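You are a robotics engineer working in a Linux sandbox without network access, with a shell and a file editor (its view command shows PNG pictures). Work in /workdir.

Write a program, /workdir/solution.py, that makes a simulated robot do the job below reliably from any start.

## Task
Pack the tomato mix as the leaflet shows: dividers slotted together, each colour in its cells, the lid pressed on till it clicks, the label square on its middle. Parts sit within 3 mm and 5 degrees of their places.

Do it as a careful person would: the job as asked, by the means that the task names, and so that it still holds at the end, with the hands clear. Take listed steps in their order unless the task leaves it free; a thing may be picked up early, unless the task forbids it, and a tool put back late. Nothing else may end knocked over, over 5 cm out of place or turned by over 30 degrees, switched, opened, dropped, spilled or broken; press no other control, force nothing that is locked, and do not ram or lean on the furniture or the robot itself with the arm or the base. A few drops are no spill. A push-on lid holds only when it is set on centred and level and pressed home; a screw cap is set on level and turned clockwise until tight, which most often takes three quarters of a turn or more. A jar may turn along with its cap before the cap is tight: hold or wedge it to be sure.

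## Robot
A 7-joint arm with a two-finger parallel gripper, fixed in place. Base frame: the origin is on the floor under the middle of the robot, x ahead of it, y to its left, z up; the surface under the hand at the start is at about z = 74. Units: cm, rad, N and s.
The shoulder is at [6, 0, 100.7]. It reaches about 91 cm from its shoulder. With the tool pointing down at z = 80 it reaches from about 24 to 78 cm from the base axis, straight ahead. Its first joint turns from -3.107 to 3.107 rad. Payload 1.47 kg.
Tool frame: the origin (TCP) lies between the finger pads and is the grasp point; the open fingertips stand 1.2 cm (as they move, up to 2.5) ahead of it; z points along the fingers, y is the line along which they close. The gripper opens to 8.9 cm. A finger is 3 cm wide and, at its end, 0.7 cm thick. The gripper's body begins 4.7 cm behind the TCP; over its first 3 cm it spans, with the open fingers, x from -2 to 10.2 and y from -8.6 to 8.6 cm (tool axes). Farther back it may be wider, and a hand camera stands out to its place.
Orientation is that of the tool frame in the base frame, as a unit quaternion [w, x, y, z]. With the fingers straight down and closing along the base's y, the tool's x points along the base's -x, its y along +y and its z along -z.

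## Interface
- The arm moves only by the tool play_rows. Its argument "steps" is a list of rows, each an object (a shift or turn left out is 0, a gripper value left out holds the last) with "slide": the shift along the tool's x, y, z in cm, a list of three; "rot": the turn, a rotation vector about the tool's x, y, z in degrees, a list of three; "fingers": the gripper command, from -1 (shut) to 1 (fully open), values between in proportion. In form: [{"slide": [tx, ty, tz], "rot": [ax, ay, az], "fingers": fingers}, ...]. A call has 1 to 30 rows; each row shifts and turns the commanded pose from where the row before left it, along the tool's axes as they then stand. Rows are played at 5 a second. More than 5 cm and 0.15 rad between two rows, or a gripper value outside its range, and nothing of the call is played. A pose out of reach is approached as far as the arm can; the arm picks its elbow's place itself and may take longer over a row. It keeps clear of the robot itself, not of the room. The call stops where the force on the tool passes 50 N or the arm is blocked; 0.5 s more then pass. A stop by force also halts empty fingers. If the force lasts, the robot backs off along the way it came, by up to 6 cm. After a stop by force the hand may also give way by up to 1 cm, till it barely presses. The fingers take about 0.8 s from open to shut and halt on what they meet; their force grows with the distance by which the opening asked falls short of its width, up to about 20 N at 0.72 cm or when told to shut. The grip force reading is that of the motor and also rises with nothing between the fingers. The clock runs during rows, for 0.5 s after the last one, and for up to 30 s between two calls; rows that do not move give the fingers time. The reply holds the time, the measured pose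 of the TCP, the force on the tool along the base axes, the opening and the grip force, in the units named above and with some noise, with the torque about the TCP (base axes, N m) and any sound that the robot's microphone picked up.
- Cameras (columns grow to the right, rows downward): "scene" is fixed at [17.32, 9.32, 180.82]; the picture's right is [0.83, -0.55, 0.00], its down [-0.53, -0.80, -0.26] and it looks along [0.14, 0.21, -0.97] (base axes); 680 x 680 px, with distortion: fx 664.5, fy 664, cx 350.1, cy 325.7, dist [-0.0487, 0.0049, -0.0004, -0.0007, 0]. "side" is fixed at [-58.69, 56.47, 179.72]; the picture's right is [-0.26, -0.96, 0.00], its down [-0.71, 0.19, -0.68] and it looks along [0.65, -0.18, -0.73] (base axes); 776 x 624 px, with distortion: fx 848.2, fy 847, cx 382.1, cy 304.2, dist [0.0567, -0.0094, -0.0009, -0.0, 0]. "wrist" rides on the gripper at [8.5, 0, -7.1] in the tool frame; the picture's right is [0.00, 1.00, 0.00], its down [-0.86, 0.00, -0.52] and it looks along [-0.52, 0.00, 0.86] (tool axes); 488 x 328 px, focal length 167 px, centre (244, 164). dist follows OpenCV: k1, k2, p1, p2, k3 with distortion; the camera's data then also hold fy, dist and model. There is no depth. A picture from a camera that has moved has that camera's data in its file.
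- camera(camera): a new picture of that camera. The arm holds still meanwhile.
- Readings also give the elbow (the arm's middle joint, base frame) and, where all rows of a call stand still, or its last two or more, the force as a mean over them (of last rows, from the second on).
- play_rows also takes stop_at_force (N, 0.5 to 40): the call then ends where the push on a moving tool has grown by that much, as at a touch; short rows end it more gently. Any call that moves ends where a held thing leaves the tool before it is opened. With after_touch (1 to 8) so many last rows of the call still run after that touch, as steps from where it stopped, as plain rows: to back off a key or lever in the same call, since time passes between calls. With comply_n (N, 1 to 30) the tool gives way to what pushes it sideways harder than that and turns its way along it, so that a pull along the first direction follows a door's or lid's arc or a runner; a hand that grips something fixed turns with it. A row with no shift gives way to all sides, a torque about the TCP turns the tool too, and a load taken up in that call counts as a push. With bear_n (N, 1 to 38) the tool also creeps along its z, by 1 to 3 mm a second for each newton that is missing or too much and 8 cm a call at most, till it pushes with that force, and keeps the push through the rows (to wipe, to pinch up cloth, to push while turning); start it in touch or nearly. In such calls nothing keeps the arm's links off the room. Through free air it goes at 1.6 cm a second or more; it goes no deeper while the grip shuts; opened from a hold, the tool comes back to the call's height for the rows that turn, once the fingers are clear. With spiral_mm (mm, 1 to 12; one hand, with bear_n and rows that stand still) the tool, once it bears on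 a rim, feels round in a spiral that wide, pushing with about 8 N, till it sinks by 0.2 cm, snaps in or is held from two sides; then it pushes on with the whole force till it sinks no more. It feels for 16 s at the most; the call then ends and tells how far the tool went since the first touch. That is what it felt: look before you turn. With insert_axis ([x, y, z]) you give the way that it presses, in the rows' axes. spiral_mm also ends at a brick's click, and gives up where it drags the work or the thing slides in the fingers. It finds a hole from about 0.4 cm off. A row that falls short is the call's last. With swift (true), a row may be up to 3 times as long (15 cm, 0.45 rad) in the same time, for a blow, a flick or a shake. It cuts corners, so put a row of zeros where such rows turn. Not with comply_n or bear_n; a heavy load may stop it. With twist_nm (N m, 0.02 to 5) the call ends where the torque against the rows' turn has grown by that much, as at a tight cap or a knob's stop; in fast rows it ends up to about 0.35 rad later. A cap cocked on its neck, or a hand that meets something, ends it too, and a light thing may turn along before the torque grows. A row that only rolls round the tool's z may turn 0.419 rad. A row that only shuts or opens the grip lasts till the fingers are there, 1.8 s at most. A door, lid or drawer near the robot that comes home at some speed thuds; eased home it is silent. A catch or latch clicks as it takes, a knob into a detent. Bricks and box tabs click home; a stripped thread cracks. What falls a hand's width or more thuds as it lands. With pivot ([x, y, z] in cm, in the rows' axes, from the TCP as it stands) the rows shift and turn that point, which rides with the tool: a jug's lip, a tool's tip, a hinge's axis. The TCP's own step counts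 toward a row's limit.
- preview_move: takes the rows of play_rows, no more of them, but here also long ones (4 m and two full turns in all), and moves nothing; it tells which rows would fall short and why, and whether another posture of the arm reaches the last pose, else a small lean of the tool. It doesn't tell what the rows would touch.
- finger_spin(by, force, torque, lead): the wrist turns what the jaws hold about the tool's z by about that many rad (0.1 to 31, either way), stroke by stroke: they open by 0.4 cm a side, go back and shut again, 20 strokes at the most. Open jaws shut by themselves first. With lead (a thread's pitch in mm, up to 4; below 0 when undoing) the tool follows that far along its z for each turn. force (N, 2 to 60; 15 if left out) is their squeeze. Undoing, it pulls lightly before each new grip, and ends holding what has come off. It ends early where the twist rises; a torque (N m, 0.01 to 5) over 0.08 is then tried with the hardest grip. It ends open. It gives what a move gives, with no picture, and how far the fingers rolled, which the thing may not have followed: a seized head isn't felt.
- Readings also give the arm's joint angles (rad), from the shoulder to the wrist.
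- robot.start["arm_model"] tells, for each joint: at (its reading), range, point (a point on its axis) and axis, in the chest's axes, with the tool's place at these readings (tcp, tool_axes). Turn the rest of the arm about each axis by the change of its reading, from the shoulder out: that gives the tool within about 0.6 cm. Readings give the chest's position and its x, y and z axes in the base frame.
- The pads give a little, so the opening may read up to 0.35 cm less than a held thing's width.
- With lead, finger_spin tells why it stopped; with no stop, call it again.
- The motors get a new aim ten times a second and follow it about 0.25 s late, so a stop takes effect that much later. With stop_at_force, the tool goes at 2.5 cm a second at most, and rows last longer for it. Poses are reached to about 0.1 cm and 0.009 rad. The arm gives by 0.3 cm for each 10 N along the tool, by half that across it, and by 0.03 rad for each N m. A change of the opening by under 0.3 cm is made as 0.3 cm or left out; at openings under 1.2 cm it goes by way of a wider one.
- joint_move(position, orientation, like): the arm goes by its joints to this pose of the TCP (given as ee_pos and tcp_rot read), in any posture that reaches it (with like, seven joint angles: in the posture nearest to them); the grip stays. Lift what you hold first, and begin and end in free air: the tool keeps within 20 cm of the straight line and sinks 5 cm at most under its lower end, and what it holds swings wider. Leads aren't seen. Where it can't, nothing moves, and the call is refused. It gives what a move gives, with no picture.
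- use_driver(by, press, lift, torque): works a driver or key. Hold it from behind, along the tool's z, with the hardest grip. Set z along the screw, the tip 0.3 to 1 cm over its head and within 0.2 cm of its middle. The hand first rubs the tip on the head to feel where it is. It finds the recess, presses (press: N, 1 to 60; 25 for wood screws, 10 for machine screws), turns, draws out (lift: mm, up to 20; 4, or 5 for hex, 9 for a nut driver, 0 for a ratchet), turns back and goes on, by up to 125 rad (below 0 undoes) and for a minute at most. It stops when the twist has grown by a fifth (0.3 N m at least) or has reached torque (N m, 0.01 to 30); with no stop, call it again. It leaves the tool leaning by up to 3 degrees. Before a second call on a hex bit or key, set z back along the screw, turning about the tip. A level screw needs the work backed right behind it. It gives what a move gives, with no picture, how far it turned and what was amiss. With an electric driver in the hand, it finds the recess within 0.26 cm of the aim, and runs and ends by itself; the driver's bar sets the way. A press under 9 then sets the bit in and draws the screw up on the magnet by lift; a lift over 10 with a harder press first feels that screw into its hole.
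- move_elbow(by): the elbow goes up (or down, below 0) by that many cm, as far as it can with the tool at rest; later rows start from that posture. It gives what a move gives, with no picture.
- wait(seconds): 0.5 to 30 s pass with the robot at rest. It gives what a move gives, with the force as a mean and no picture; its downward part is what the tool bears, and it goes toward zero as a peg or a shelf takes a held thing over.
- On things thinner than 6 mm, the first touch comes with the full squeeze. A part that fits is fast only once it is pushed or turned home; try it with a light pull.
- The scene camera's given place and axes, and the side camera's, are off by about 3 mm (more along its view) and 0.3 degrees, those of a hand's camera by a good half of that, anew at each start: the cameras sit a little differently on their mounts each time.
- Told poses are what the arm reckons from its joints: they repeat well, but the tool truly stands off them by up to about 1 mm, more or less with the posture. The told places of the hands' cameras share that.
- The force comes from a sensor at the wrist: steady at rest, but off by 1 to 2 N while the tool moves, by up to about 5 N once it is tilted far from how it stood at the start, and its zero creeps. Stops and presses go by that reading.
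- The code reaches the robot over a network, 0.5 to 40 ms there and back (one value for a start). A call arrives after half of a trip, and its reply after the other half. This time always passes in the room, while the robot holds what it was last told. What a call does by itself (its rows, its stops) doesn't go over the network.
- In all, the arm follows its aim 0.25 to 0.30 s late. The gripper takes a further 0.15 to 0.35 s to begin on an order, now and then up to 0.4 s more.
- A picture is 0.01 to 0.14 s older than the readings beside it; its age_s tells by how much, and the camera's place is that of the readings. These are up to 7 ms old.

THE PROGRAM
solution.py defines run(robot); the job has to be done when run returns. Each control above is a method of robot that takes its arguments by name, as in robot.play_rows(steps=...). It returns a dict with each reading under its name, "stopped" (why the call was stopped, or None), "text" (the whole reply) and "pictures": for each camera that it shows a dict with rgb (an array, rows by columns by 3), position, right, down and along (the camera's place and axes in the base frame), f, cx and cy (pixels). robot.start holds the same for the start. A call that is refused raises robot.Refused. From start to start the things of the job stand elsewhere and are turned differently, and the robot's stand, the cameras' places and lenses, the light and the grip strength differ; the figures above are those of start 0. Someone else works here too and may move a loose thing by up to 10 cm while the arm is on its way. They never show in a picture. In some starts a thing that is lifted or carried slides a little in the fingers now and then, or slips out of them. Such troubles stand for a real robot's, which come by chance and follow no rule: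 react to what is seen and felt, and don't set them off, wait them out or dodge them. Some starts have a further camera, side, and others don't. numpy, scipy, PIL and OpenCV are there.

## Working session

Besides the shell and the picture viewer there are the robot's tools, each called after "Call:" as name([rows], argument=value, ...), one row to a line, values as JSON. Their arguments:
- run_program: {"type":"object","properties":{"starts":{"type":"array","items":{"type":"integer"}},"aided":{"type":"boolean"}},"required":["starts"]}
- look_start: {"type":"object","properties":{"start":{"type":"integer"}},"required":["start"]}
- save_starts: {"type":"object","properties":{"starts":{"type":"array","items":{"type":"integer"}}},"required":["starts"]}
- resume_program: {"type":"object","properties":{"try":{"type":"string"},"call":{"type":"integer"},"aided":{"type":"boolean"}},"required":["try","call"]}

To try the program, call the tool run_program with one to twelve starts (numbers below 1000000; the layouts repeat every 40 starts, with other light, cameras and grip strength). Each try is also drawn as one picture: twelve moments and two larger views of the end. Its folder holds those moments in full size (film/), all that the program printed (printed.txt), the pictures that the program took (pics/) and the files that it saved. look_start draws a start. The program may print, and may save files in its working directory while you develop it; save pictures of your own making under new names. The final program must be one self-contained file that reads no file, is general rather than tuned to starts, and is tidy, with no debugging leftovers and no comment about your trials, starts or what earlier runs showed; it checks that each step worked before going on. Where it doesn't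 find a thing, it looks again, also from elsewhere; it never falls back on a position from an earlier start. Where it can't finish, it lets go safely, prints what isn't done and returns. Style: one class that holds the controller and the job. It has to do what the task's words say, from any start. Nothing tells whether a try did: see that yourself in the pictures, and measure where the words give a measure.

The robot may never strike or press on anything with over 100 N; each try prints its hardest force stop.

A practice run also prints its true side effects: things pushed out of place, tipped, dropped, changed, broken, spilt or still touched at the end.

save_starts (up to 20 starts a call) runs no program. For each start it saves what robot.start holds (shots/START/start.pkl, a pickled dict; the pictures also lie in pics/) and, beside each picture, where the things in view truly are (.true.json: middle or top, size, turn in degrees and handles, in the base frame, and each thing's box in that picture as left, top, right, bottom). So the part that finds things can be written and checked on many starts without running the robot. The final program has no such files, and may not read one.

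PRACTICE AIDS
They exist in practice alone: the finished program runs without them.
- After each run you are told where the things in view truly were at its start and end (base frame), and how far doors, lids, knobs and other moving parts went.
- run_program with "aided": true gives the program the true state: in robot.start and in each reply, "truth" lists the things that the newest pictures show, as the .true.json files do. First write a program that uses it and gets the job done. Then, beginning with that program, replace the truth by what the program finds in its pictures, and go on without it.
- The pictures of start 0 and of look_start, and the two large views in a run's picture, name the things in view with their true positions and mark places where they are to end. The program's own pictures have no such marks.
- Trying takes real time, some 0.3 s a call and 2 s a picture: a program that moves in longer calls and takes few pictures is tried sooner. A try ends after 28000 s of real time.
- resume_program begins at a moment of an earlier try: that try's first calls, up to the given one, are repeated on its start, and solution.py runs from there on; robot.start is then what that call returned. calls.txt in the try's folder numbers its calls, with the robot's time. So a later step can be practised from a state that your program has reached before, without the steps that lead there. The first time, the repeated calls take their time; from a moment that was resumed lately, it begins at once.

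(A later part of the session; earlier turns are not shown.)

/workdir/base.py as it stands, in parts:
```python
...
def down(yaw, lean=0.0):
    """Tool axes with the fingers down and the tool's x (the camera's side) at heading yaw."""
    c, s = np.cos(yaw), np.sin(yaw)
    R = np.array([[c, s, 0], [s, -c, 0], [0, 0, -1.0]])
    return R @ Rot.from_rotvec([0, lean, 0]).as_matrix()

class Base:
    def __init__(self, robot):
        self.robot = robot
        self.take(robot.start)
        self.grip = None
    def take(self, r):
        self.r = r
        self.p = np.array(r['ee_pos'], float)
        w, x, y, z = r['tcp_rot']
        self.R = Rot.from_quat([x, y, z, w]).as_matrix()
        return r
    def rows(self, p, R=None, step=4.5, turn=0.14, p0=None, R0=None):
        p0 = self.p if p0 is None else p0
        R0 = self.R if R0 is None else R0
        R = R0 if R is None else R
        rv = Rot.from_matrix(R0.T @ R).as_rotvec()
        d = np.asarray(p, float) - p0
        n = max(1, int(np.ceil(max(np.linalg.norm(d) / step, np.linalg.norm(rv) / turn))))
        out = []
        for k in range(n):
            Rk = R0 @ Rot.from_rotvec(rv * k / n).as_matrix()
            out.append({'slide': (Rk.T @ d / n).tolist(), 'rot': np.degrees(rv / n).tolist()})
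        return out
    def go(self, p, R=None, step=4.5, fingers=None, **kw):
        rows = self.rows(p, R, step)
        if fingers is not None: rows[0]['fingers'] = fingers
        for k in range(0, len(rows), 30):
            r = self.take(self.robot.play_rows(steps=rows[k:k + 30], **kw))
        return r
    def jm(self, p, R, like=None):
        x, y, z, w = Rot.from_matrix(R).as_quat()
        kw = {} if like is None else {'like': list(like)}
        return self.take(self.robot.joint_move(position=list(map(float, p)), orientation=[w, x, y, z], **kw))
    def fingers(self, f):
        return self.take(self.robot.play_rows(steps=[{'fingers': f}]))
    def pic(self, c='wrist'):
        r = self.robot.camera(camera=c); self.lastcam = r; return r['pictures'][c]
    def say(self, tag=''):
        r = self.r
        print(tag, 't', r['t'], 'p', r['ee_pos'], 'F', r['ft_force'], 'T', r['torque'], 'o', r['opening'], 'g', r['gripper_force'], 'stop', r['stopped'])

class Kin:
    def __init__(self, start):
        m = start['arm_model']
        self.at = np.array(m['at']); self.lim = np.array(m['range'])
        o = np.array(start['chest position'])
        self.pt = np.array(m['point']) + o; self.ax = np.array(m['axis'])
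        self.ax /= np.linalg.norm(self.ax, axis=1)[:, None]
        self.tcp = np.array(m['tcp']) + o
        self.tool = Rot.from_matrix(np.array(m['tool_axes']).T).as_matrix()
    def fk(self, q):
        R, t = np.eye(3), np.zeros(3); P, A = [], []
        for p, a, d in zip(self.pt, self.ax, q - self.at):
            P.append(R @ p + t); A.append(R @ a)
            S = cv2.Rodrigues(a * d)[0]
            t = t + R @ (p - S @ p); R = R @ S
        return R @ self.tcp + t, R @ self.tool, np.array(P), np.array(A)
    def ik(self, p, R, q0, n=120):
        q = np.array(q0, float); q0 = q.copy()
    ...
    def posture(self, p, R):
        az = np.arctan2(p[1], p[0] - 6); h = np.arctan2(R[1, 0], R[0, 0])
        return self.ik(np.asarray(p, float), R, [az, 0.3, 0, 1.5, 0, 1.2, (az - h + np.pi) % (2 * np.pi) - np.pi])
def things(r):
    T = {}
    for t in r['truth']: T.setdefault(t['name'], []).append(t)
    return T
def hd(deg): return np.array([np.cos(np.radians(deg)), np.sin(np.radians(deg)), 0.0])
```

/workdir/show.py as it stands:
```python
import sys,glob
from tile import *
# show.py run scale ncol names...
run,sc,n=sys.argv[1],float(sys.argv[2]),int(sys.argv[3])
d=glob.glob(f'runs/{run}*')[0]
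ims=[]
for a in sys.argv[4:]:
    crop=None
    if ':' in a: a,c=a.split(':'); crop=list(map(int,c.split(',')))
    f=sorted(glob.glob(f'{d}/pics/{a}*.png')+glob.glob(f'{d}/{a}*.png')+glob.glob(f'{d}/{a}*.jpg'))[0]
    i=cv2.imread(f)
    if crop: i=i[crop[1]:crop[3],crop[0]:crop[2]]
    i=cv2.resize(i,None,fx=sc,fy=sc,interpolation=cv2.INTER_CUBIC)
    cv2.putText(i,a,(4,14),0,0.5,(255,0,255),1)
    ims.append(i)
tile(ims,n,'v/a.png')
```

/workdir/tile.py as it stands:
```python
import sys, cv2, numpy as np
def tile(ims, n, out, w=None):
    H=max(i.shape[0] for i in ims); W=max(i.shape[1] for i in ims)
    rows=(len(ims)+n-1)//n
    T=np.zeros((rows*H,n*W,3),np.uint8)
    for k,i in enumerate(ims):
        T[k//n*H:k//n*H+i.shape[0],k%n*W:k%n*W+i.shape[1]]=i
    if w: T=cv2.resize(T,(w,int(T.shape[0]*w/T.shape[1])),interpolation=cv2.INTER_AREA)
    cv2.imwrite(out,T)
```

```bash
cd /workdir; python3 - <<'E'
s=open('base.py').read()
s=s.replace('''        self.take(robot.start)
''','''        self.take(robot.start)
        self.cp, self.cR = self.p.copy(), self.R.copy()
        self.K = Kin(robot.start) if 'arm_model' in robot.start else None
''')
s=s.replace("p0 = self.p if p0 is None else p0","p0 = self.cp if p0 is None else p0").replace("R0 = self.R if R0 is None else R0","R0 = self.cR if R0 is None else R0")
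s=s.replace('''            r = self.take(self.robot.play_rows(steps=rows[k:k + 30], **kw))
        return r
''','''            r = self.take(self.robot.play_rows(steps=rows[k:k + 30], **kw))
            if r['stopped']: break
        p = np.asarray(p, float)
        if r['stopped']:
            d = p - self.cp
            if 'changed by as much' in r['stopped'] and np.linalg.norm(d) > 1e-6:
                t = (self.p - self.cp) @ d / (d @ d)
                if R is not None: self.cR = self.cR @ Rot.from_rotvec(Rot.from_matrix(self.cR.T @ R).as_rotvec() * t).as_matrix()
                self.cp = self.cp + t * d
            else:
                print('STOP', r['stopped']); self.cp, self.cR = self.p.copy(), self.R.copy()
        else:
            self.cp = p
            if R is not None: self.cR = R
        if 'sound' in r['text'] or 'heard' in r['text']: print('SOUND', [l for l in r['text'].split('\\n') if 'sound' in l or 'heard' in l])
        return r
    def goj(self, p, R):
        q, e = self.K.posture(p, R)
        return self.jm(p, R, q)
    def dz(self, d, **kw):
        return self.go(self.cp + [0, 0, d], **kw)
    def width(self, w):
        return self.fingers(w / 8.9 * 2 - 1)
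    def still(self):
        return self.take(self.robot.play_rows(steps=[{}, {}, {}]))
    def tru(self, *names, cam='wrist'):
        self.pic(cam)
        for t in self.lastcam['truth']:
            if any(n in t['name'] for n in names): print('   ', t['name'], t['centre'], t['yaw'], t['tilt'], t['size'], t['foot_top_z'])
''')
s=s.replace('''        kw = {} if like is None''','''        self.cp, self.cR = np.array(p, float), R
        kw = {} if like is None''')
s=s.replace("'stop', r['stopped'])","'stop', (r['stopped'] or '')[:40], {k: v for k, v in r.items() if k not in KNOWN})")
s=s.replace("class Base:","KNOWN = ['stopped', 'text', 't', 'ee_pos', 'tcp_rot', 'ft_force', 'torque', 'opening', 'gripper_force', 'joint angles', 'elbow', \"joints allow a turn about the tool's z of\", 'chest position', 'chest axes', 'truth', 'pictures']\nclass Base:")
open('base.py','w').write(s)
E
cat > explore.py <<'E'
def run(robot):
    b = Base(robot); T = things(robot.start)
    pc = np.array(T['cell punnet'][0]['centre']); py = T['cell punnet'][0]['yaw']
    ex, ey = hd(py), hd(py + 90)
    def at(c, z): return np.array([c[0], c[1], z])
    def divider(t, place, yaw, depth):
        R = down(np.radians(t['yaw'])); c = t['centre']
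        b.goj(at(c, 88), R); b.width(2.2)
        b.go(at(c, 80.07 - depth)); b.fingers(-1); b.say('grip'); b.pic()
        b.dz(2, step=0.5); b.say('lift')
        b.go(at(c, 88)); b.tru('divider')
        R = down(np.radians(yaw))
        b.go(at(place, 88), R); b.go(at(place, 84.3 - depth + .5)); b.still(); b.say('above'); b.pic()
        for k in range(8):
            b.dz(-0.6, step=0.2, stop_at_force=6); s = b.r['stopped']; b.still(); b.say('ins')
            if s: break
        b.pic()
        b.width(1.4); b.go(at(place, 82)); b.fingers(-1)
        b.go(at(place, 79), step=0.2, stop_at_force=10); b.say('push')
        b.go(at(place, 88)); b.width(6)
    divider(T['long divider'][0], pc, py, 1.5)
    b.tru('long')
    for t, k in zip(T['short divider'][::-1], (-1, 0, 1)):
        divider(t, pc + ex * 4.8 * k, py + 90, 1.0)
    b.go(at(pc, 86)); b.tru('divider', 'punnet')
    print(' '*2000)
E
cat base.py explore.py > solution.py
```

```text
(no output)
```

Call:
run_program(starts=[0], aided=true)

```text
start 0: the program ran to its end; ended at 157 s after 137 calls; force stops 0; side effects: none; picture: runs/007_start0/film.png
truly, at the start (base frame, cm): long divider middle [56.3, 10.7, 76.1], turned -56.0 degrees; short divider middle [46.3, 4.0, 76.1], turned -56.0 degrees; short divider middle [49.7, 6.3, 76.1], turned -56.0 degrees; short divider middle [53.0, 8.5, 76.1], turned -56.0 degrees; cocktail tomato middle [20.3, 42.6, 76.0], turned -126.0 degrees; cocktail tomato middle [22.9, 57.6, 76.0], turned -79.0 degrees; cocktail tomato middle [10.8, 41.2, 76.0], turned -32.0 degrees; cocktail tomato middle [24.3, 48.1, 76.0], turned 15.0 degrees; cocktail tomato middle [28.4, 53.6, 76.0], turned 62.0 degrees; cocktail tomato middle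 [14.8, 46.6, 76.0], turned 109.0 degrees; cocktail tomato middle [18.9, 52.1, 76.0], turned 156.0 degrees; cocktail tomato middle [16.3, 37.1, 76.0], turned -157.0 degrees; tomato label middle [5.4, 62.8, 81.0], turned -64.0 degrees; domed lid middle [69.4, 31.2, 75.0], turned 141.0 degrees; cell punnet middle [37.5, 33.9, 76.6], turned -45.0 degrees; pulp tray middle [19.6, 47.4, 74.7], turned -36.0 degrees
truly, at the end (base frame, cm): long divider middle [37.4, 34.0, 76.5], turned -45.0 degrees; short divider middle [40.8, 30.6, 76.5], turned 45.0 degrees; short divider middle [37.4, 34.0, 76.5], turned 45.0 degrees; short divider middle [34.0, 37.4, 76.5], turned 45.0 degrees; cocktail tomato middle [20.3, 42.6, 76.0], turned -126.0 degrees; cocktail tomato middle [22.9, 57.6, 76.0], turned -79.0 degrees; cocktail tomato middle [10.8, 41.2, 76.0], turned -32.0 degrees; cocktail tomato middle [24.3, 48.1, 76.0], turned 15.0 degrees; cocktail tomato middle [28.4, 53.6, 76.0], turned 62.0 degrees; cocktail tomato middle [14.8, 46.6, 76.0], turned 109.0 degrees; cocktail tomato middle [18.9, 52.1, 76.0], turned 156.0 degrees; cocktail tomato middle [16.3, 37.1, 76.0], turned -157.0 degrees; tomato label middle [5.4, 62.8, 81.0], turned -64.0 degrees; domed lid middle [69.4, 31.2, 75.0], turned 141.0 degrees; cell punnet middle [37.4, 34.0, 76.6], turned -45.0 degrees; pulp tray middle [19.6, 47.4, 74.7], turned -36.0 degrees
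he force on the tool changed by as much as was asked; the commanded pose now lies on the row's line, as far along as the tool got"}
    long divider [37.4, 34.0, 76.5] -45.0 0 [19.0, 0.2, 3.0] [75.0, 78.0]
    short divider [40.8, 30.6, 76.5] 45.0 0 [9.3, 0.2, 3.0] [75.0, 78.0]
    short divider [37.4, 34.0, 76.5] 45.0 0 [9.3, 0.2, 3.0] [75.0, 78.0]
    short divider [34.0, 37.4, 76.5] 45.0 1 [9.3, 0.2, 3.0] [75.0, 78.0]
    cell punnet [37.4, 34.0, 76.6] -45.0 0 [19.8, 10.0, 4.0] [74.6, 78.6]
```

```bash
cd /workdir; cat $(ls -d runs/* | tail -1)/printed.txt | grep -v '^ *$'; ls $(ls -d runs/* | tail -1)/pics | grep png | tr '\n' ' '
```

```text
grip t 8.9 p [56.33, 10.72, 78.54] F [-0.2, 0.2, -0.2] T [-0.03, -0.03, 0.0] o 0.23 g 16.9 stop  {'mean force': [-0.28, 0.14, -0.32]}
lift t 10.2 p [56.31, 10.72, 80.57] F [-0.4, 0.3, -0.6] T [-0.04, -0.05, 0.01] o 0.23 g 17.0 stop  {}
    long divider [56.3, 10.7, 85.5] -56.0 0 [19.0, 0.2, 3.0] [84.0, 87.0]
    short divider [46.3, 4.0, 76.1] -56.0 0 [9.3, 0.2, 3.0] [74.6, 77.6]
    short divider [49.7, 6.3, 76.1] -56.0 0 [9.3, 0.2, 3.0] [74.6, 77.6]
    short divider [53.0, 8.5, 76.1] -56.0 0 [9.3, 0.2, 3.0] [74.6, 77.6]
    divider rack [51.3, 7.4, 74.7] -56.0 0 [15.0, 16.0, 1.5] [74.0, 75.5]
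above t 15.2 p [37.46, 33.91, 83.39] F [0.0, 0.1, -0.6] T [-0.01, 0.0, 0.0] o 0.23 g 16.8 stop  {'mean force': [-0.04, 0.09, -0.55]}
ins t 17.6 p [37.5, 33.92, 82.78] F [-0.2, 0.3, -0.5] T [-0.05, -0.03, 0.01] o 0.23 g 16.4 stop  {'mean force': [-0.27, 0.37, -0.45]}
ins t 19.9 p [37.45, 33.86, 82.1] F [0.2, 0.3, -0.2] T [-0.05, 0.02, 0.01] o 0.23 g 17.0 stop  {'mean force': [0.11, 0.41, -0.14]}
ins t 22.2 p [37.46, 33.9, 81.55] F [-0.2, 0.5, -0.3] T [-0.08, -0.02, 0.01] o 0.23 g 16.8 stop  {'mean force': [-0.19, 0.49, -0.32]}
ins t 24.5 p [37.48, 33.92, 80.94] F [-0.1, 0.4, -0.9] T [-0.07, -0.02, 0.0] o 0.23 g 17.1 stop  {'mean force': [-0.05, 0.38, -0.88]}
ins t 26.8 p [37.46, 33.94, 80.38] F [-0.1, 0.2, -0.4] T [-0.03, -0.01, 0.01] o 0.23 g 16.6 stop  {'mean force': [-0.05, 0.12, -0.42]}
ins t 29.1 p [37.51, 33.94, 79.78] F [-0.2, 0.0, -0.6] T [0.0, -0.04, 0.01] o 0.23 g 16.8 stop  {'mean force': [-0.2, 0.0, -0.61]}
ins t 31.4 p [37.45, 33.87, 79.15] F [0.3, 0.2, -0.1] T [-0.03, 0.05, 0.01] o 0.23 g 16.7 stop  {'mean force': [0.32, 0.28, -0.17]}
ins t 33.9 p [37.51, 33.92, 78.93] F [-0.2, -0.1, 0.2] T [-0.03, -0.07, 0.0] o 0.23 g 16.4 stop  {'mean force': [-0.11, -0.05, 0.26]}
push t 39.8 p [37.57, 33.96, 80.42] F [-0.1, 0.2, 1.3] T [-0.04, -0.02, 0.01] o 0.0 g 14.4 stop stopped in row 12: the force on the tool {'stopped in row 12': "the force on the tool changed by as much as was asked; the commanded pose now lies on the row's line, as far along as the tool got"}
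    long divider [37.5, 33.9, 76.5] -45.0 0 [19.0, 0.2, 3.0] [75.0, 78.0]
grip t 47.3 p [53.01, 8.44, 79.08] F [0.0, 0.4, 0.2] T [-0.06, -0.01, 0.01] o 0.23 g 16.2 stop  {'mean force': [-0.04, 0.34, 0.18]}
lift t 48.6 p [53.01, 8.46, 81.07] F [-0.1, 0.2, -0.5] T [-0.04, -0.03, 0.01] o 0.23 g 17.4 stop  {}
    long divider [37.5, 33.9, 76.5] -45.0 0 [19.0, 0.2, 3.0] [75.0, 78.0]
    short divider [46.3, 4.0, 76.1] -56.0 0 [9.3, 0.2, 3.0] [74.6, 77.6]
    short divider [49.7, 6.3, 76.1] -56.0 0 [9.3, 0.2, 3.0] [74.6, 77.6]
    short divider [53.0, 8.5, 85.1] -56.0 0 [9.3, 0.2, 3.0] [83.6, 86.6]
    divider rack [51.3, 7.4, 74.7] -56.0 0 [15.0, 16.0, 1.5] [74.0, 75.5]
above t 54.8 p [34.03, 37.29, 83.85] F [0.0, 0.0, 0.0] T [-0.01, 0.0, 0.01] o 0.23 g 17.3 stop  {'mean force': [-0.06, 0.01, -0.09]}
ins t 57.1 p [34.06, 37.28, 83.23] F [-0.4, 0.4, -0.2] T [-0.06, -0.05, 0.01] o 0.23 g 16.3 stop  {'mean force': [-0.39, 0.4, -0.36]}
ins t 59.4 p [34.08, 37.34, 82.6] F [-0.2, 0.5, -0.2] T [-0.06, -0.03, 0.01] o 0.23 g 17.2 stop  {'mean force': [-0.2, 0.41, -0.18]}
ins t 61.7 p [34.08, 37.32, 82.05] F [-0.3, 0.0, -0.5] T [0.0, -0.05, 0.01] o 0.23 g 16.8 stop  {'mean force': [-0.14, 0.0, -0.5]}
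ins t 64.0 p [34.08, 37.34, 81.41] F [-0.2, 0.4, -0.2] T [-0.06, -0.04, 0.01] o 0.23 g 16.4 stop  {'mean force': [-0.21, 0.29, -0.24]}
ins t 66.3 p [34.07, 37.31, 80.81] F [-0.3, 0.3, -0.1] T [-0.05, -0.05, 0.01] o 0.23 g 16.7 stop  {'mean force': [-0.35, 0.4, -0.13]}
ins t 68.6 p [34.13, 37.4, 80.45] F [-1.3, -0.4, 3.8] T [-0.07, -0.07, -0.01] o 0.23 g 16.5 stop  {'mean force': [-1.34, -0.52, 3.87]}
ins t 70.9 p [34.11, 37.37, 80.47] F [-0.3, 0.4, 1.1] T [0.02, -0.06, 0.02] o 0.23 g 16.1 stop  {'mean force': [-0.38, 0.39, 1.02]}
push t 76.8 p [34.13, 37.33, 80.45] F [0.4, 0.4, 0.8] T [-0.02, 0.06, 0.01] o 0.0 g 13.8 stop stopped in row 12: the force on the tool {'stopped in row 12': "the force on the tool changed by as much as was asked; the commanded pose now lies on the row's line, as far along as the tool got"}
grip t 86.3 p [49.64, 6.28, 79.01] F [-0.1, 0.5, -0.3] T [-0.08, -0.02, 0.01] o 0.23 g 16.7 stop  {'mean force': [-0.08, 0.41, -0.17]}
lift t 87.7 p [49.68, 6.29, 81.1] F [0.1, 0.4, 0.0] T [-0.06, 0.0, 0.0] o 0.23 g 16.9 stop  {}
    long divider [37.5, 34.0, 76.5] -45.0 0 [19.0, 0.2, 3.0] [75.0, 78.0]
    short divider [46.3, 4.0, 76.1] -56.0 0 [9.3, 0.2, 3.0] [74.6, 77.6]
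    short divider [49.7, 6.3, 85.1] -56.0 0 [9.3, 0.2, 3.0] [83.6, 86.6]
    short divider [34.1, 37.3, 76.5] 46.0 0 [9.3, 0.2, 3.0] [75.0, 78.0]
    divider rack [51.3, 7.4, 74.7] -56.0 0 [15.0, 16.0, 1.5] [74.0, 75.5]
above t 93.7 p [37.48, 33.91, 83.8] F [-0.2, 0.3, -0.4] T [-0.05, -0.03, 0.01] o 0.23 g 16.7 stop  {'mean force': [-0.22, 0.25, -0.5]}
ins t 96.0 p [37.48, 33.93, 83.21] F [0.1, 0.3, -0.2] T [-0.06, 0.01, 0.01] o 0.23 g 16.4 stop  {'mean force': [0.01, 0.26, -0.19]}
ins t 98.3 p [37.5, 33.93, 82.6] F [-0.2, 0.1, 0.2] T [-0.01, -0.03, 0.01] o 0.23 g 16.8 stop  {'mean force': [-0.2, 0.06, 0.11]}
ins t 100.6 p [37.45, 33.91, 81.99] F [-0.1, 0.2, 0.1] T [-0.03, -0.01, 0.01] o 0.23 g 16.8 stop  {'mean force': [-0.03, 0.25, 0.15]}
ins t 102.9 p [37.48, 33.92, 81.4] F [-0.3, 0.5, -0.1] T [-0.07, -0.05, 0.01] o 0.23 g 17.3 stop  {'mean force': [-0.22, 0.52, -0.17]}
ins t 105.2 p [37.5, 33.94, 80.85] F [-0.5, 0.2, 0.2] T [-0.02, -0.08, 0.01] o 0.23 g 17.3 stop  {'mean force': [-0.57, 0.18, 0.23]}
ins t 107.5 p [37.54, 33.96, 80.45] F [-0.7, 0.3, 4.9] T [-0.04, -0.05, 0.01] o 0.23 g 16.7 stop  {'mean force': [-0.66, 0.3, 4.94]}
ins t 109.8 p [37.5, 33.92, 80.49] F [-0.3, 0.4, 0.2] T [-0.03, -0.02, 0.02] o 0.23 g 16.2 stop  {'mean force': [-0.34, 0.2, 0.54]}
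push t 116.0 p [37.58, 33.96, 80.44] F [-0.3, 0.3, 1.3] T [-0.06, -0.01, 0.0] o 0.0 g 16.6 stop stopped in row 12: the force on the tool {'stopped in row 12': "the force on the tool changed by as much as was asked; the commanded pose now lies on the row's line, as far along as the tool got"}
grip t 124.1 p [46.3, 3.95, 79.07] F [0.4, 0.4, -0.1] T [-0.02, -0.02, -0.02] o 0.23 g 16.6 stop  {'mean force': [0.1, 0.25, -0.11]}
lift t 125.5 p [46.28, 4.04, 81.06] F [0.2, 0.2, -0.1] T [-0.04, 0.04, 0.01] o 0.23 g 16.9 stop  {}
    long divider [37.5, 34.1, 76.5] -45.0 0 [19.0, 0.2, 3.0] [75.0, 78.0]
    short divider [46.2, 4.0, 85.1] -56.0 0 [9.3, 0.2, 3.0] [83.5, 86.6]
    short divider [37.5, 34.1, 76.5] 45.0 0 [9.3, 0.2, 3.0] [75.0, 78.0]
    short divider [34.0, 37.4, 76.5] 46.0 0 [9.3, 0.2, 3.0] [75.0, 78.0]
    divider rack [51.3, 7.3, 74.7] -56.0 0 [15.0, 16.0, 1.5] [74.0, 75.5]
above t 131.5 p [40.88, 30.51, 83.82] F [0.0, 0.6, -0.4] T [-0.09, 0.0, 0.01] o 0.23 g 16.4 stop  {'mean force': [0.05, 0.53, -0.33]}
ins t 133.8 p [40.89, 30.53, 83.22] F [-0.3, 0.2, 0.1] T [-0.04, -0.04, 0.01] o 0.23 g 16.8 stop  {'mean force': [-0.22, 0.22, 0.15]}
ins t 136.1 p [40.9, 30.54, 82.66] F [0.0, 0.0, -0.1] T [0.0, 0.0, 0.01] o 0.23 g 17.0 stop  {'mean force': [-0.01, 0.05, -0.04]}
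ins t 138.4 p [40.92, 30.51, 82.03] F [-0.2, 0.3, 0.1] T [-0.05, -0.03, 0.01] o 0.23 g 17.1 stop  {'mean force': [-0.18, 0.2, 0.08]}
ins t 140.7 p [40.91, 30.54, 81.39] F [0.0, 0.3, 0.2] T [-0.05, 0.0, 0.01] o 0.23 g 16.8 stop  {'mean force': [-0.04, 0.22, 0.17]}
ins t 143.0 p [40.9, 30.5, 80.85] F [-0.1, 0.3, -0.2] T [-0.05, -0.03, 0.01] o 0.23 g 17.1 stop  {'mean force': [-0.15, 0.4, -0.16]}
ins t 145.3 p [40.93, 30.55, 80.44] F [-0.3, 0.0, 3.7] T [-0.02, -0.03, 0.01] o 0.23 g 16.9 stop  {'mean force': [-0.28, 0.12, 3.64]}
ins t 147.5 p [40.93, 30.56, 80.46] F [0.0, 0.0, 0.9] T [0.0, 0.01, 0.01] o 0.23 g 16.9 stop  {'mean force': [0.01, 0.0, 0.97]}
push t 153.5 p [40.99, 30.57, 80.43] F [-0.3, 0.5, 0.9] T [-0.1, -0.04, 0.01] o 0.0 g 16.1 stop stopped in row 12: the force on the tool {'stopped in row 12': "the force on the tool changed by as much as was asked; the commanded pose now lies on the row's line, as far along as the tool got"}
    long divider [37.4, 34.0, 76.5] -45.0 0 [19.0, 0.2, 3.0] [75.0, 78.0]
    short divider [40.8, 30.6, 76.5] 45.0 0 [9.3, 0.2, 3.0] [75.0, 78.0]
    short divider [37.4, 34.0, 76.5] 45.0 0 [9.3, 0.2, 3.0] [75.0, 78.0]
    short divider [34.0, 37.4, 76.5] 45.0 1 [9.3, 0.2, 3.0] [75.0, 78.0]
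    cell punnet [37.4, 34.0, 76.6] -45.0 0 [19.8, 10.0, 4.0] [74.6, 78.6]
000_scene.png 000_side.png 000_wrist.png 006_wrist.png 009_wrist.png 014_wrist.png 034_wrist.png 043_wrist.png 048_wrist.png 052_wrist.png 057_wrist.png 075_wrist.png 088_wrist.png 092_wrist.png 097_wrist.png 114_wrist.png 128_wrist.png 131_wrist.png 136_wrist.png 153_wrist.png 162_wrist.png 
```

```bash
cd /workdir; tail -3 runs/007*/calls.txt; python3 show.py 007 1.5 2 009 014 052 162
sed -i "s/self.K = Kin(robot.start) if 'arm_model' in robot.start else None/import pickle; self.K = Kin(robot.start if 'arm_model' in robot.start else pickle.load(open('\/workdir\/shots\/0\/start.pkl', 'rb')))/" base.py
sed -i "s/for k, v in r.items() if k not in KNOWN}/for k, v in r.items() if k not in KNOWN and 'stopped' not in k and k != 'mean force'}/" base.py
cat > explore.py <<'E'
def run(robot):
    b = Base(robot)
    print('arm_model' in robot.start)
    pc = np.array([37.4, 34.0, 76.6]); py = -45
    ex, ey = hd(py), hd(py + 90)
    def at(c, z): return np.array([c[0], c[1], z])
    tom = {'R': [[20.3, 42.6], [18.9, 52.1]], 'Y': [[16.3, 37.1], [22.9, 57.6]], 'G': [[10.8, 41.2], [28.4, 53.6]], 'O': [[24.3, 48.1], [14.8, 46.6]]}
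    R = down(np.radians(py))
    b.goj(at(pc, 90), R)
    for k, col in enumerate('RYGOGORY'):
        c = tom[col].pop(0)
        cell = pc + ex * 4.8 * (k % 4 - 1.5) + ey * 2.4 * (-1 if k < 4 else 1)
        tip = [75.7, 75.8, 75.6, 75.9][k % 4]
        R = down(np.radians(py + 90 * (k < 4)))
        b.go(at(c, 88), R); b.width(5.2)
        b.go(at(c, tip + 2.48)); 
        for w in ([3.6, 3.3, 3.0] if k < 4 else [3.1]):
            b.width(w); b.say(f'w {w}')
        b.go(at(c, 86)); b.go(at(cell, 86)); b.say('held'); b.pic()
        b.go(at(cell, 82)); b.go(at(cell, 78), step=0.2, stop_at_force=3); b.say('down')
        b.dz(0.1)
        b.width(4.0); b.still(); b.say('open'); b.go(at(cell, 86))
        b.pic()
        for t in b.lastcam['truth']:
            d = np.array(t['centre']) - cell
            if 'cock' in t['name'] and np.hypot(*d[:2]) < 2: print('  off', round(d @ ex, 2), round(d @ ey, 2), t['centre'][2], t['tilt'])
    b.go(at(pc, 86)); b.tru('punnet')
    c = [69.4, 31.2]
    b.go(at(pc, 90)); b.goj(at([62, 28], 88), down(np.radians(-39))); b.width(7)
    b.go(at(c, 82)); b.pic()
    b.go(at(c, 76), step=0.2, stop_at_force=3); b.say('lid touch')
    b.dz(0.15); b.fingers(-1); b.say('grip'); b.pic()
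    b.dz(8); b.say('lift'); b.tru('lid')
    print(' '*2000)
E
cat base.py explore.py > solution.py
```

```text
135 156.0 s play_rows
136 156.9 s play_rows
137 157.0 s camera
```

View /workdir/v/a.png

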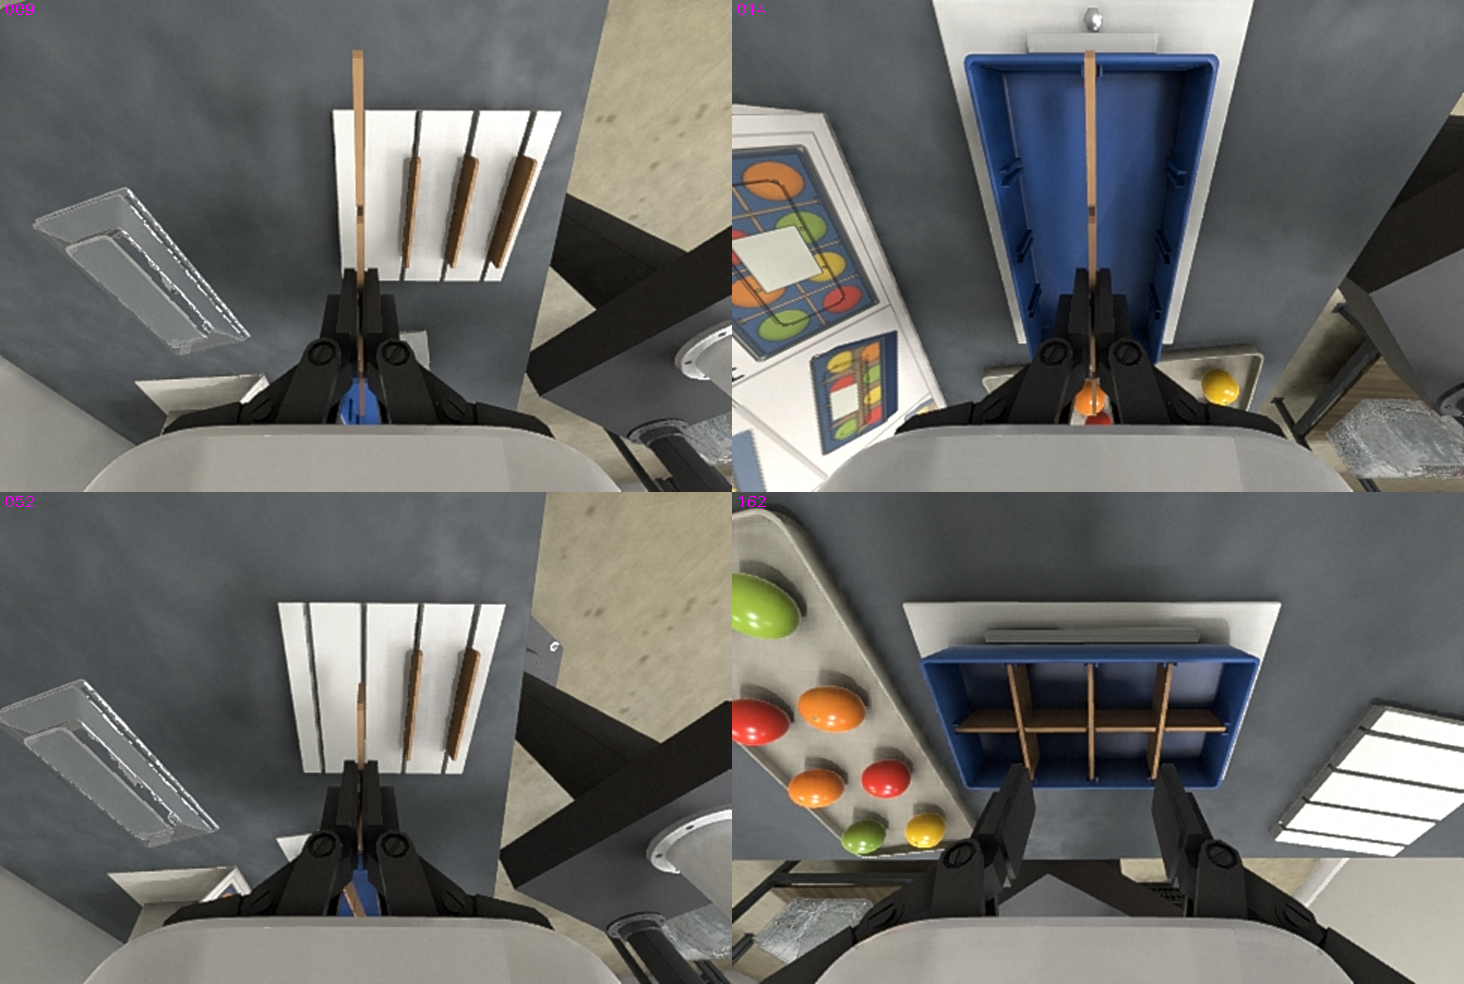

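Call:
resume_program(try="007_start0", call=136, aided=true)

```text
start 0: the program ran to its end; ended at 324 s after 134 calls; force stops 0; side effects: mix lid is still touched; picture: runs/008_start0/film.png
truly, at the start (base frame, cm): long divider middle [56.3, 10.7, 76.1], turned -56.0 degrees; short divider middle [46.3, 4.0, 76.1], turned -56.0 degrees; short divider middle [49.7, 6.3, 76.1], turned -56.0 degrees; short divider middle [53.0, 8.5, 76.1], turned -56.0 degrees; cocktail tomato middle [20.3, 42.6, 76.0], turned -126.0 degrees; cocktail tomato middle [22.9, 57.6, 76.0], turned -79.0 degrees; cocktail tomato middle [10.8, 41.2, 76.0], turned -32.0 degrees; cocktail tomato middle [24.3, 48.1, 76.0], turned 15.0 degrees; cocktail tomato middle [28.4, 53.6, 76.0], turned 62.0 degrees; cocktail tomato middle [14.8, 46.6, 76.0], turned 109.0 degrees; cocktail tomato middle [18.9, 52.1, 76.0], turned 156.0 degrees; cocktail tomato middle [16.3, 37.1, 76.0], turned -157.0 degrees; tomato label middle [5.4, 62.8, 81.0], turned -64.0 degrees; domed lid middle [69.4, 31.2, 75.0], turned 141.0 degrees; cell punnet middle [37.5, 33.9, 76.6], turned -45.0 degrees; pulp tray middle [19.6, 47.4, 74.7], turned -36.0 degrees
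truly, at the end (base frame, cm): long divider middle [37.7, 33.9, 76.5], turned -45.0 degrees; short divider middle [41.1, 30.5, 76.5], turned 45.0 degrees; short divider middle [37.6, 34.0, 76.5], turned 45.0 degrees; short divider middle [34.2, 37.4, 76.5], turned 45.0 degrees; cocktail tomato middle [30.9, 37.3, 76.6], turned -127.0 degrees; cocktail tomato middle [44.2, 30.7, 76.6], turned -83.0 degrees; cocktail tomato middle [37.6, 30.7, 76.6], turned -28.0 degrees; cocktail tomato middle [40.9, 27.3, 76.6], turned 9.0 degrees; cocktail tomato middle [34.0, 40.8, 76.6], turned 66.0 degrees; cocktail tomato middle [37.4, 37.5, 76.6], turned 107.0 degrees; cocktail tomato middle [40.6, 33.8, 76.6], turned 157.0 degrees; cocktail tomato middle [34.3, 34.0, 76.6], turned -158.0 degrees; tomato label middle [5.4, 62.8, 81.0], turned -64.0 degrees; domed lid middle [69.4, 31.2, 82.5], turned 141.0 degrees; divider rack middle [51.3, 7.3, 74.7], turned -56.0 degrees; cell punnet middle [37.7, 33.9, 76.6], turned -45.0 degrees
7 76.6 0
    cell punnet [37.7, 33.9, 76.6] -45.0 0 [19.8, 10.0, 4.0] [74.6, 78.6]
lid touch t 319.1 p [69.4, 31.22, 76.81] F [-0.4, 0.0, 0.4] T [-0.01, -0.01, 0.0] o 6.97 g 0.1 stop stopped in row 28: the force on the tool {}
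grip t 322.5 p [69.51, 31.24, 77.32] F [-1.3, -1.7, 6.5] T [0.26, 0.0, 0.0] o 4.39 g 16.3 stop  {}
lift t 323.6 p [69.37, 31.18, 84.81] F [0.2, -0.1, -0.5] T [0.02, 0.04, 0.01] o 4.32 g 18.7 stop  {}
    domed lid [69.4, 31.2, 82.5] 141.0 0 [20.5, 10.8, 2.1] [81.4, 83.6]
```

```bash
cd /workdir; cat $(ls -d runs/* | tail -1)/printed.txt | grep -v '^ *$'; ls $(ls -d runs/* | tail -1)/pics | grep png | tr '\n' ' '
```

```text
True
w 3.6 t 165.8 p [20.32, 42.54, 78.11] F [-0.5, 0.3, -0.5] T [-0.04, -0.07, 0.01] o 3.56 g 0.0 stop  {}
w 3.3 t 167.1 p [20.32, 42.55, 78.11] F [-0.5, 0.2, -0.2] T [-0.03, -0.07, 0.0] o 3.43 g 2.6 stop  {}
w 3.0 t 168.2 p [20.32, 42.55, 78.12] F [-0.5, 0.2, -0.2] T [-0.04, -0.07, 0.01] o 3.33 g 7.2 stop  {}
held t 170.3 p [30.6, 37.32, 86.0] F [-0.3, 0.3, -0.5] T [-0.05, -0.05, 0.0] o 3.33 g 7.3 stop  {}
down t 173.6 p [30.6, 37.44, 80.37] F [0.0, 0.5, -0.1] T [-0.03, -0.01, 0.0] o 3.33 g 6.4 stop stopped in row 10: the force on the tool {}
open t 177.0 p [30.64, 37.38, 80.45] F [1.8, -1.2, -1.3] T [-0.03, -0.04, -0.01] o 3.93 g 0.0 stop  {}
  off -0.01 -0.0 76.6 0
w 3.6 t 182.8 p [16.3, 37.05, 78.3] F [0.0, 0.2, -0.2] T [-0.04, 0.01, 0.0] o 3.59 g 0.8 stop  {}
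w 3.3 t 184.6 p [16.3, 37.05, 78.32] F [0.0, 0.3, -0.2] T [-0.03, 0.01, 0.0] o 3.43 g 2.1 stop  {}
w 3.0 t 186.3 p [16.3, 37.05, 78.32] F [0.0, 0.3, -0.1] T [-0.04, 0.01, 0.0] o 3.35 g 7.8 stop  {}
held t 189.4 p [33.96, 34.05, 86.05] F [-0.5, -0.1, -0.8] T [0.02, -0.08, 0.01] o 3.35 g 7.7 stop  {}
down t 193.8 p [34.07, 34.03, 80.32] F [-0.3, 0.1, 0.4] T [-0.02, -0.04, 0.0] o 3.35 g 8.0 stop stopped in row 11: the force on the tool {}
open t 197.3 p [34.06, 34.04, 80.41] F [0.0, 0.2, 0.7] T [-0.01, -0.02, 0.0] o 4.0 g 0.4 stop  {}
  off 0.21 0.07 76.6 0
w 3.6 t 203.5 p [10.78, 41.1, 78.09] F [0.1, 0.0, -0.4] T [0.0, 0.04, 0.0] o 3.59 g 0.1 stop  {}
w 3.3 t 204.8 p [10.78, 41.1, 78.09] F [0.1, -0.1, -0.1] T [0.0, 0.02, 0.0] o 3.41 g 1.6 stop  {}
w 3.0 t 205.9 p [10.78, 41.1, 78.1] F [0.1, -0.1, 0.0] T [0.01, 0.02, 0.0] o 3.33 g 6.9 stop  {}
held t 209.6 p [37.39, 30.64, 85.91] F [0.0, 0.0, -0.6] T [0.0, 0.0, 0.01] o 3.33 g 7.3 stop  {}
down t 213.6 p [37.5, 30.6, 80.46] F [-0.1, 0.4, 0.7] T [-0.04, -0.02, 0.0] o 3.33 g 6.6 stop stopped in row 9: the force on the tool  {}
open t 216.6 p [37.5, 30.6, 80.54] F [-0.2, 0.1, -0.1] T [-0.02, -0.02, 0.01] o 3.95 g 0.1 stop  {}
  off 0.07 0.07 76.6 0
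w 3.6 t 222.8 p [24.36, 48.06, 78.34] F [0.1, 0.3, 0.0] T [-0.04, 0.02, 0.0] o 3.56 g 0.2 stop  {}
w 3.3 t 224.1 p [24.35, 48.06, 78.35] F [-0.1, 0.1, 0.2] T [-0.02, 0.01, 0.0] o 3.41 g 2.5 stop  {}
w 3.0 t 225.2 p [24.36, 48.06, 78.36] F [0.0, 0.2, 0.2] T [-0.03, 0.02, 0.0] o 3.33 g 6.8 stop  {}
held t 228.7 p [40.75, 27.2, 85.93] F [-0.3, 0.1, -0.7] T [-0.02, -0.03, 0.0] o 3.33 g 7.5 stop  {}
down t 232.8 p [40.85, 27.18, 80.47] F [-0.3, 0.0, 0.3] T [0.02, -0.04, 0.0] o 3.33 g 7.6 stop stopped in row 10: the force on the tool {}
open t 236.2 p [40.83, 27.22, 80.53] F [-1.5, 1.5, -1.2] T [0.01, 0.03, 0.01] o 3.93 g 0.1 stop  {}
  off 0.08 0.07 76.6 0
w 3.1 t 243.7 p [28.41, 53.56, 78.16] F [-0.1, 0.0, -0.1] T [0.0, 0.0, 0.0] o 3.28 g 3.9 stop  {}
held t 246.8 p [34.06, 40.89, 86.05] F [0.0, 0.0, -0.5] T [0.0, 0.0, 0.0] o 3.28 g 4.0 stop  {}
down t 250.5 p [34.09, 40.82, 80.95] F [0.1, 0.0, 0.3] T [0.0, 0.0, -0.01] o 3.28 g 4.5 stop stopped in row 8: the force on the tool  {}
open t 253.5 p [34.09, 40.79, 81.02] F [0.0, 0.2, -0.2] T [-0.02, 0.0, 0.0] o 3.95 g 0.0 stop  {}
  off -0.01 0.0 76.6 0
w 3.1 t 260.2 p [14.88, 46.62, 78.25] F [-0.4, 0.0, 0.0] T [0.0, -0.04, 0.0] o 3.41 g 5.7 stop  {}
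held t 262.9 p [37.5, 37.44, 85.96] F [0.0, -0.3, -0.4] T [0.06, -0.01, -0.01] o 3.41 g 5.3 stop  {}
down t 266.0 p [37.47, 37.43, 80.75] F [0.0, -0.4, -0.9] T [0.05, 0.01, 0.0] o 3.41 g 5.6 stop stopped in row 8: the force on the tool  {}
open t 269.1 p [37.5, 37.45, 80.99] F [-0.2, -0.3, 2.2] T [0.04, -0.02, 0.0] o 4.03 g 0.1 stop  {}
  off -0.07 0.07 76.6 0
w 3.1 t 276.2 p [18.96, 52.1, 78.11] F [0.3, -0.2, -0.1] T [0.02, 0.05, 0.0] o 3.41 g 6.6 stop  {}
held t 279.1 p [40.83, 33.98, 86.05] F [-0.1, 0.2, -0.5] T [-0.03, -0.01, 0.0] o 3.41 g 6.4 stop  {}
down t 282.4 p [40.86, 34.04, 80.43] F [-0.1, -0.3, 0.5] T [0.05, -0.03, 0.0] o 3.35 g 5.6 stop stopped in row 10: the force on the tool {}
open t 285.5 p [40.84, 33.96, 80.51] F [-1.4, -1.7, -1.4] T [-0.02, 0.07, 0.01] o 3.95 g 0.1 stop  {}
  off 0.0 -0.28 76.6 0
w 3.1 t 294.3 p [23.01, 57.51, 78.39] F [-0.1, -0.2, 2.4] T [0.01, -0.01, 0.0] o 3.28 g 4.9 stop  {}
held t 297.6 p [44.25, 30.54, 85.98] F [-0.1, -0.3, -0.5] T [0.04, 0.0, 0.0] o 3.28 g 4.9 stop  {}
down t 300.9 p [44.33, 30.62, 80.39] F [0.1, -0.6, 0.7] T [0.06, 0.02, -0.01] o 3.28 g 4.1 stop stopped in row 10: the force on the tool {}
open t 304.0 p [44.27, 30.57, 80.41] F [-1.2, -1.4, -1.2] T [-0.11, 0.08, 0.01] o 3.93 g 0.0 stop  {}
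  off -0.06 0.07 76.6 0
    cell punnet [37.7, 33.9, 76.6] -45.0 0 [19.8, 10.0, 4.0] [74.6, 78.6]
lid touch t 319.1 p [69.4, 31.22, 76.81] F [-0.4, 0.0, 0.4] T [-0.01, -0.01, 0.0] o 6.97 g 0.1 stop stopped in row 28: the force on the tool {}
grip t 322.5 p [69.51, 31.24, 77.32] F [-1.3, -1.7, 6.5] T [0.26, 0.0, 0.0] o 4.39 g 16.3 stop  {}
lift t 323.6 p [69.37, 31.18, 84.81] F [0.2, -0.1, -0.5] T [0.02, 0.04, 0.01] o 4.32 g 18.7 stop  {}
    domed lid [69.4, 31.2, 82.5] 141.0 0 [20.5, 10.8, 2.1] [81.4, 83.6]
173_wrist.png 181_wrist.png 191_wrist.png 199_wrist.png 209_wrist.png 217_wrist.png 227_wrist.png 234_wrist.png 242_wrist.png 250_wrist.png 257_wrist.png 265_wrist.png 272_wrist.png 280_wrist.png 288_wrist.png 295_wrist.png 297_wrist.png 302_wrist.png 307_wrist.png 309_wrist.png 
```

```bash
cd /workdir; tail -2 runs/008*/calls.txt; python3 show.py 008 1.7 2 173 297 302 309
cat > explore.py <<'E'
def run(robot):
    b = Base(robot)
    pc = np.array([37.7, 33.9, 76.6]); py = -45
    ex, ey = hd(py), hd(py + 90)
    def at(c, z): return np.array([c[0], c[1], z])
    R = down(np.radians(py))
    b.go(at(pc, 88), R); b.tru('lid', 'punnet'); b.pic('scene'); b.pic('side')
    b.go(at(pc, 82.8)); b.tru('lid', 'punnet')
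    b.go(at(pc, 79), step=0.1, stop_at_force=3); b.say('touch'); b.tru('lid', 'punnet')
    for k in range(12):
        b.dz(-0.12); b.still(); b.say('press')
        if b.r['ft_force'][2] > 30: break
    print(b.r['text'])
    b.tru('lid', 'punnet')
    b.dz(0.7); b.width(6); b.dz(6); b.tru('lid', 'punnet'); b.pic('side')
    b.go(at(pc, 86), down(np.radians(py + 90))); b.pic()
    print(' '*2000)
E
cat base.py explore.py > solution.py
```

```text
269 323.6 s play_rows
270 323.6 s camera
```

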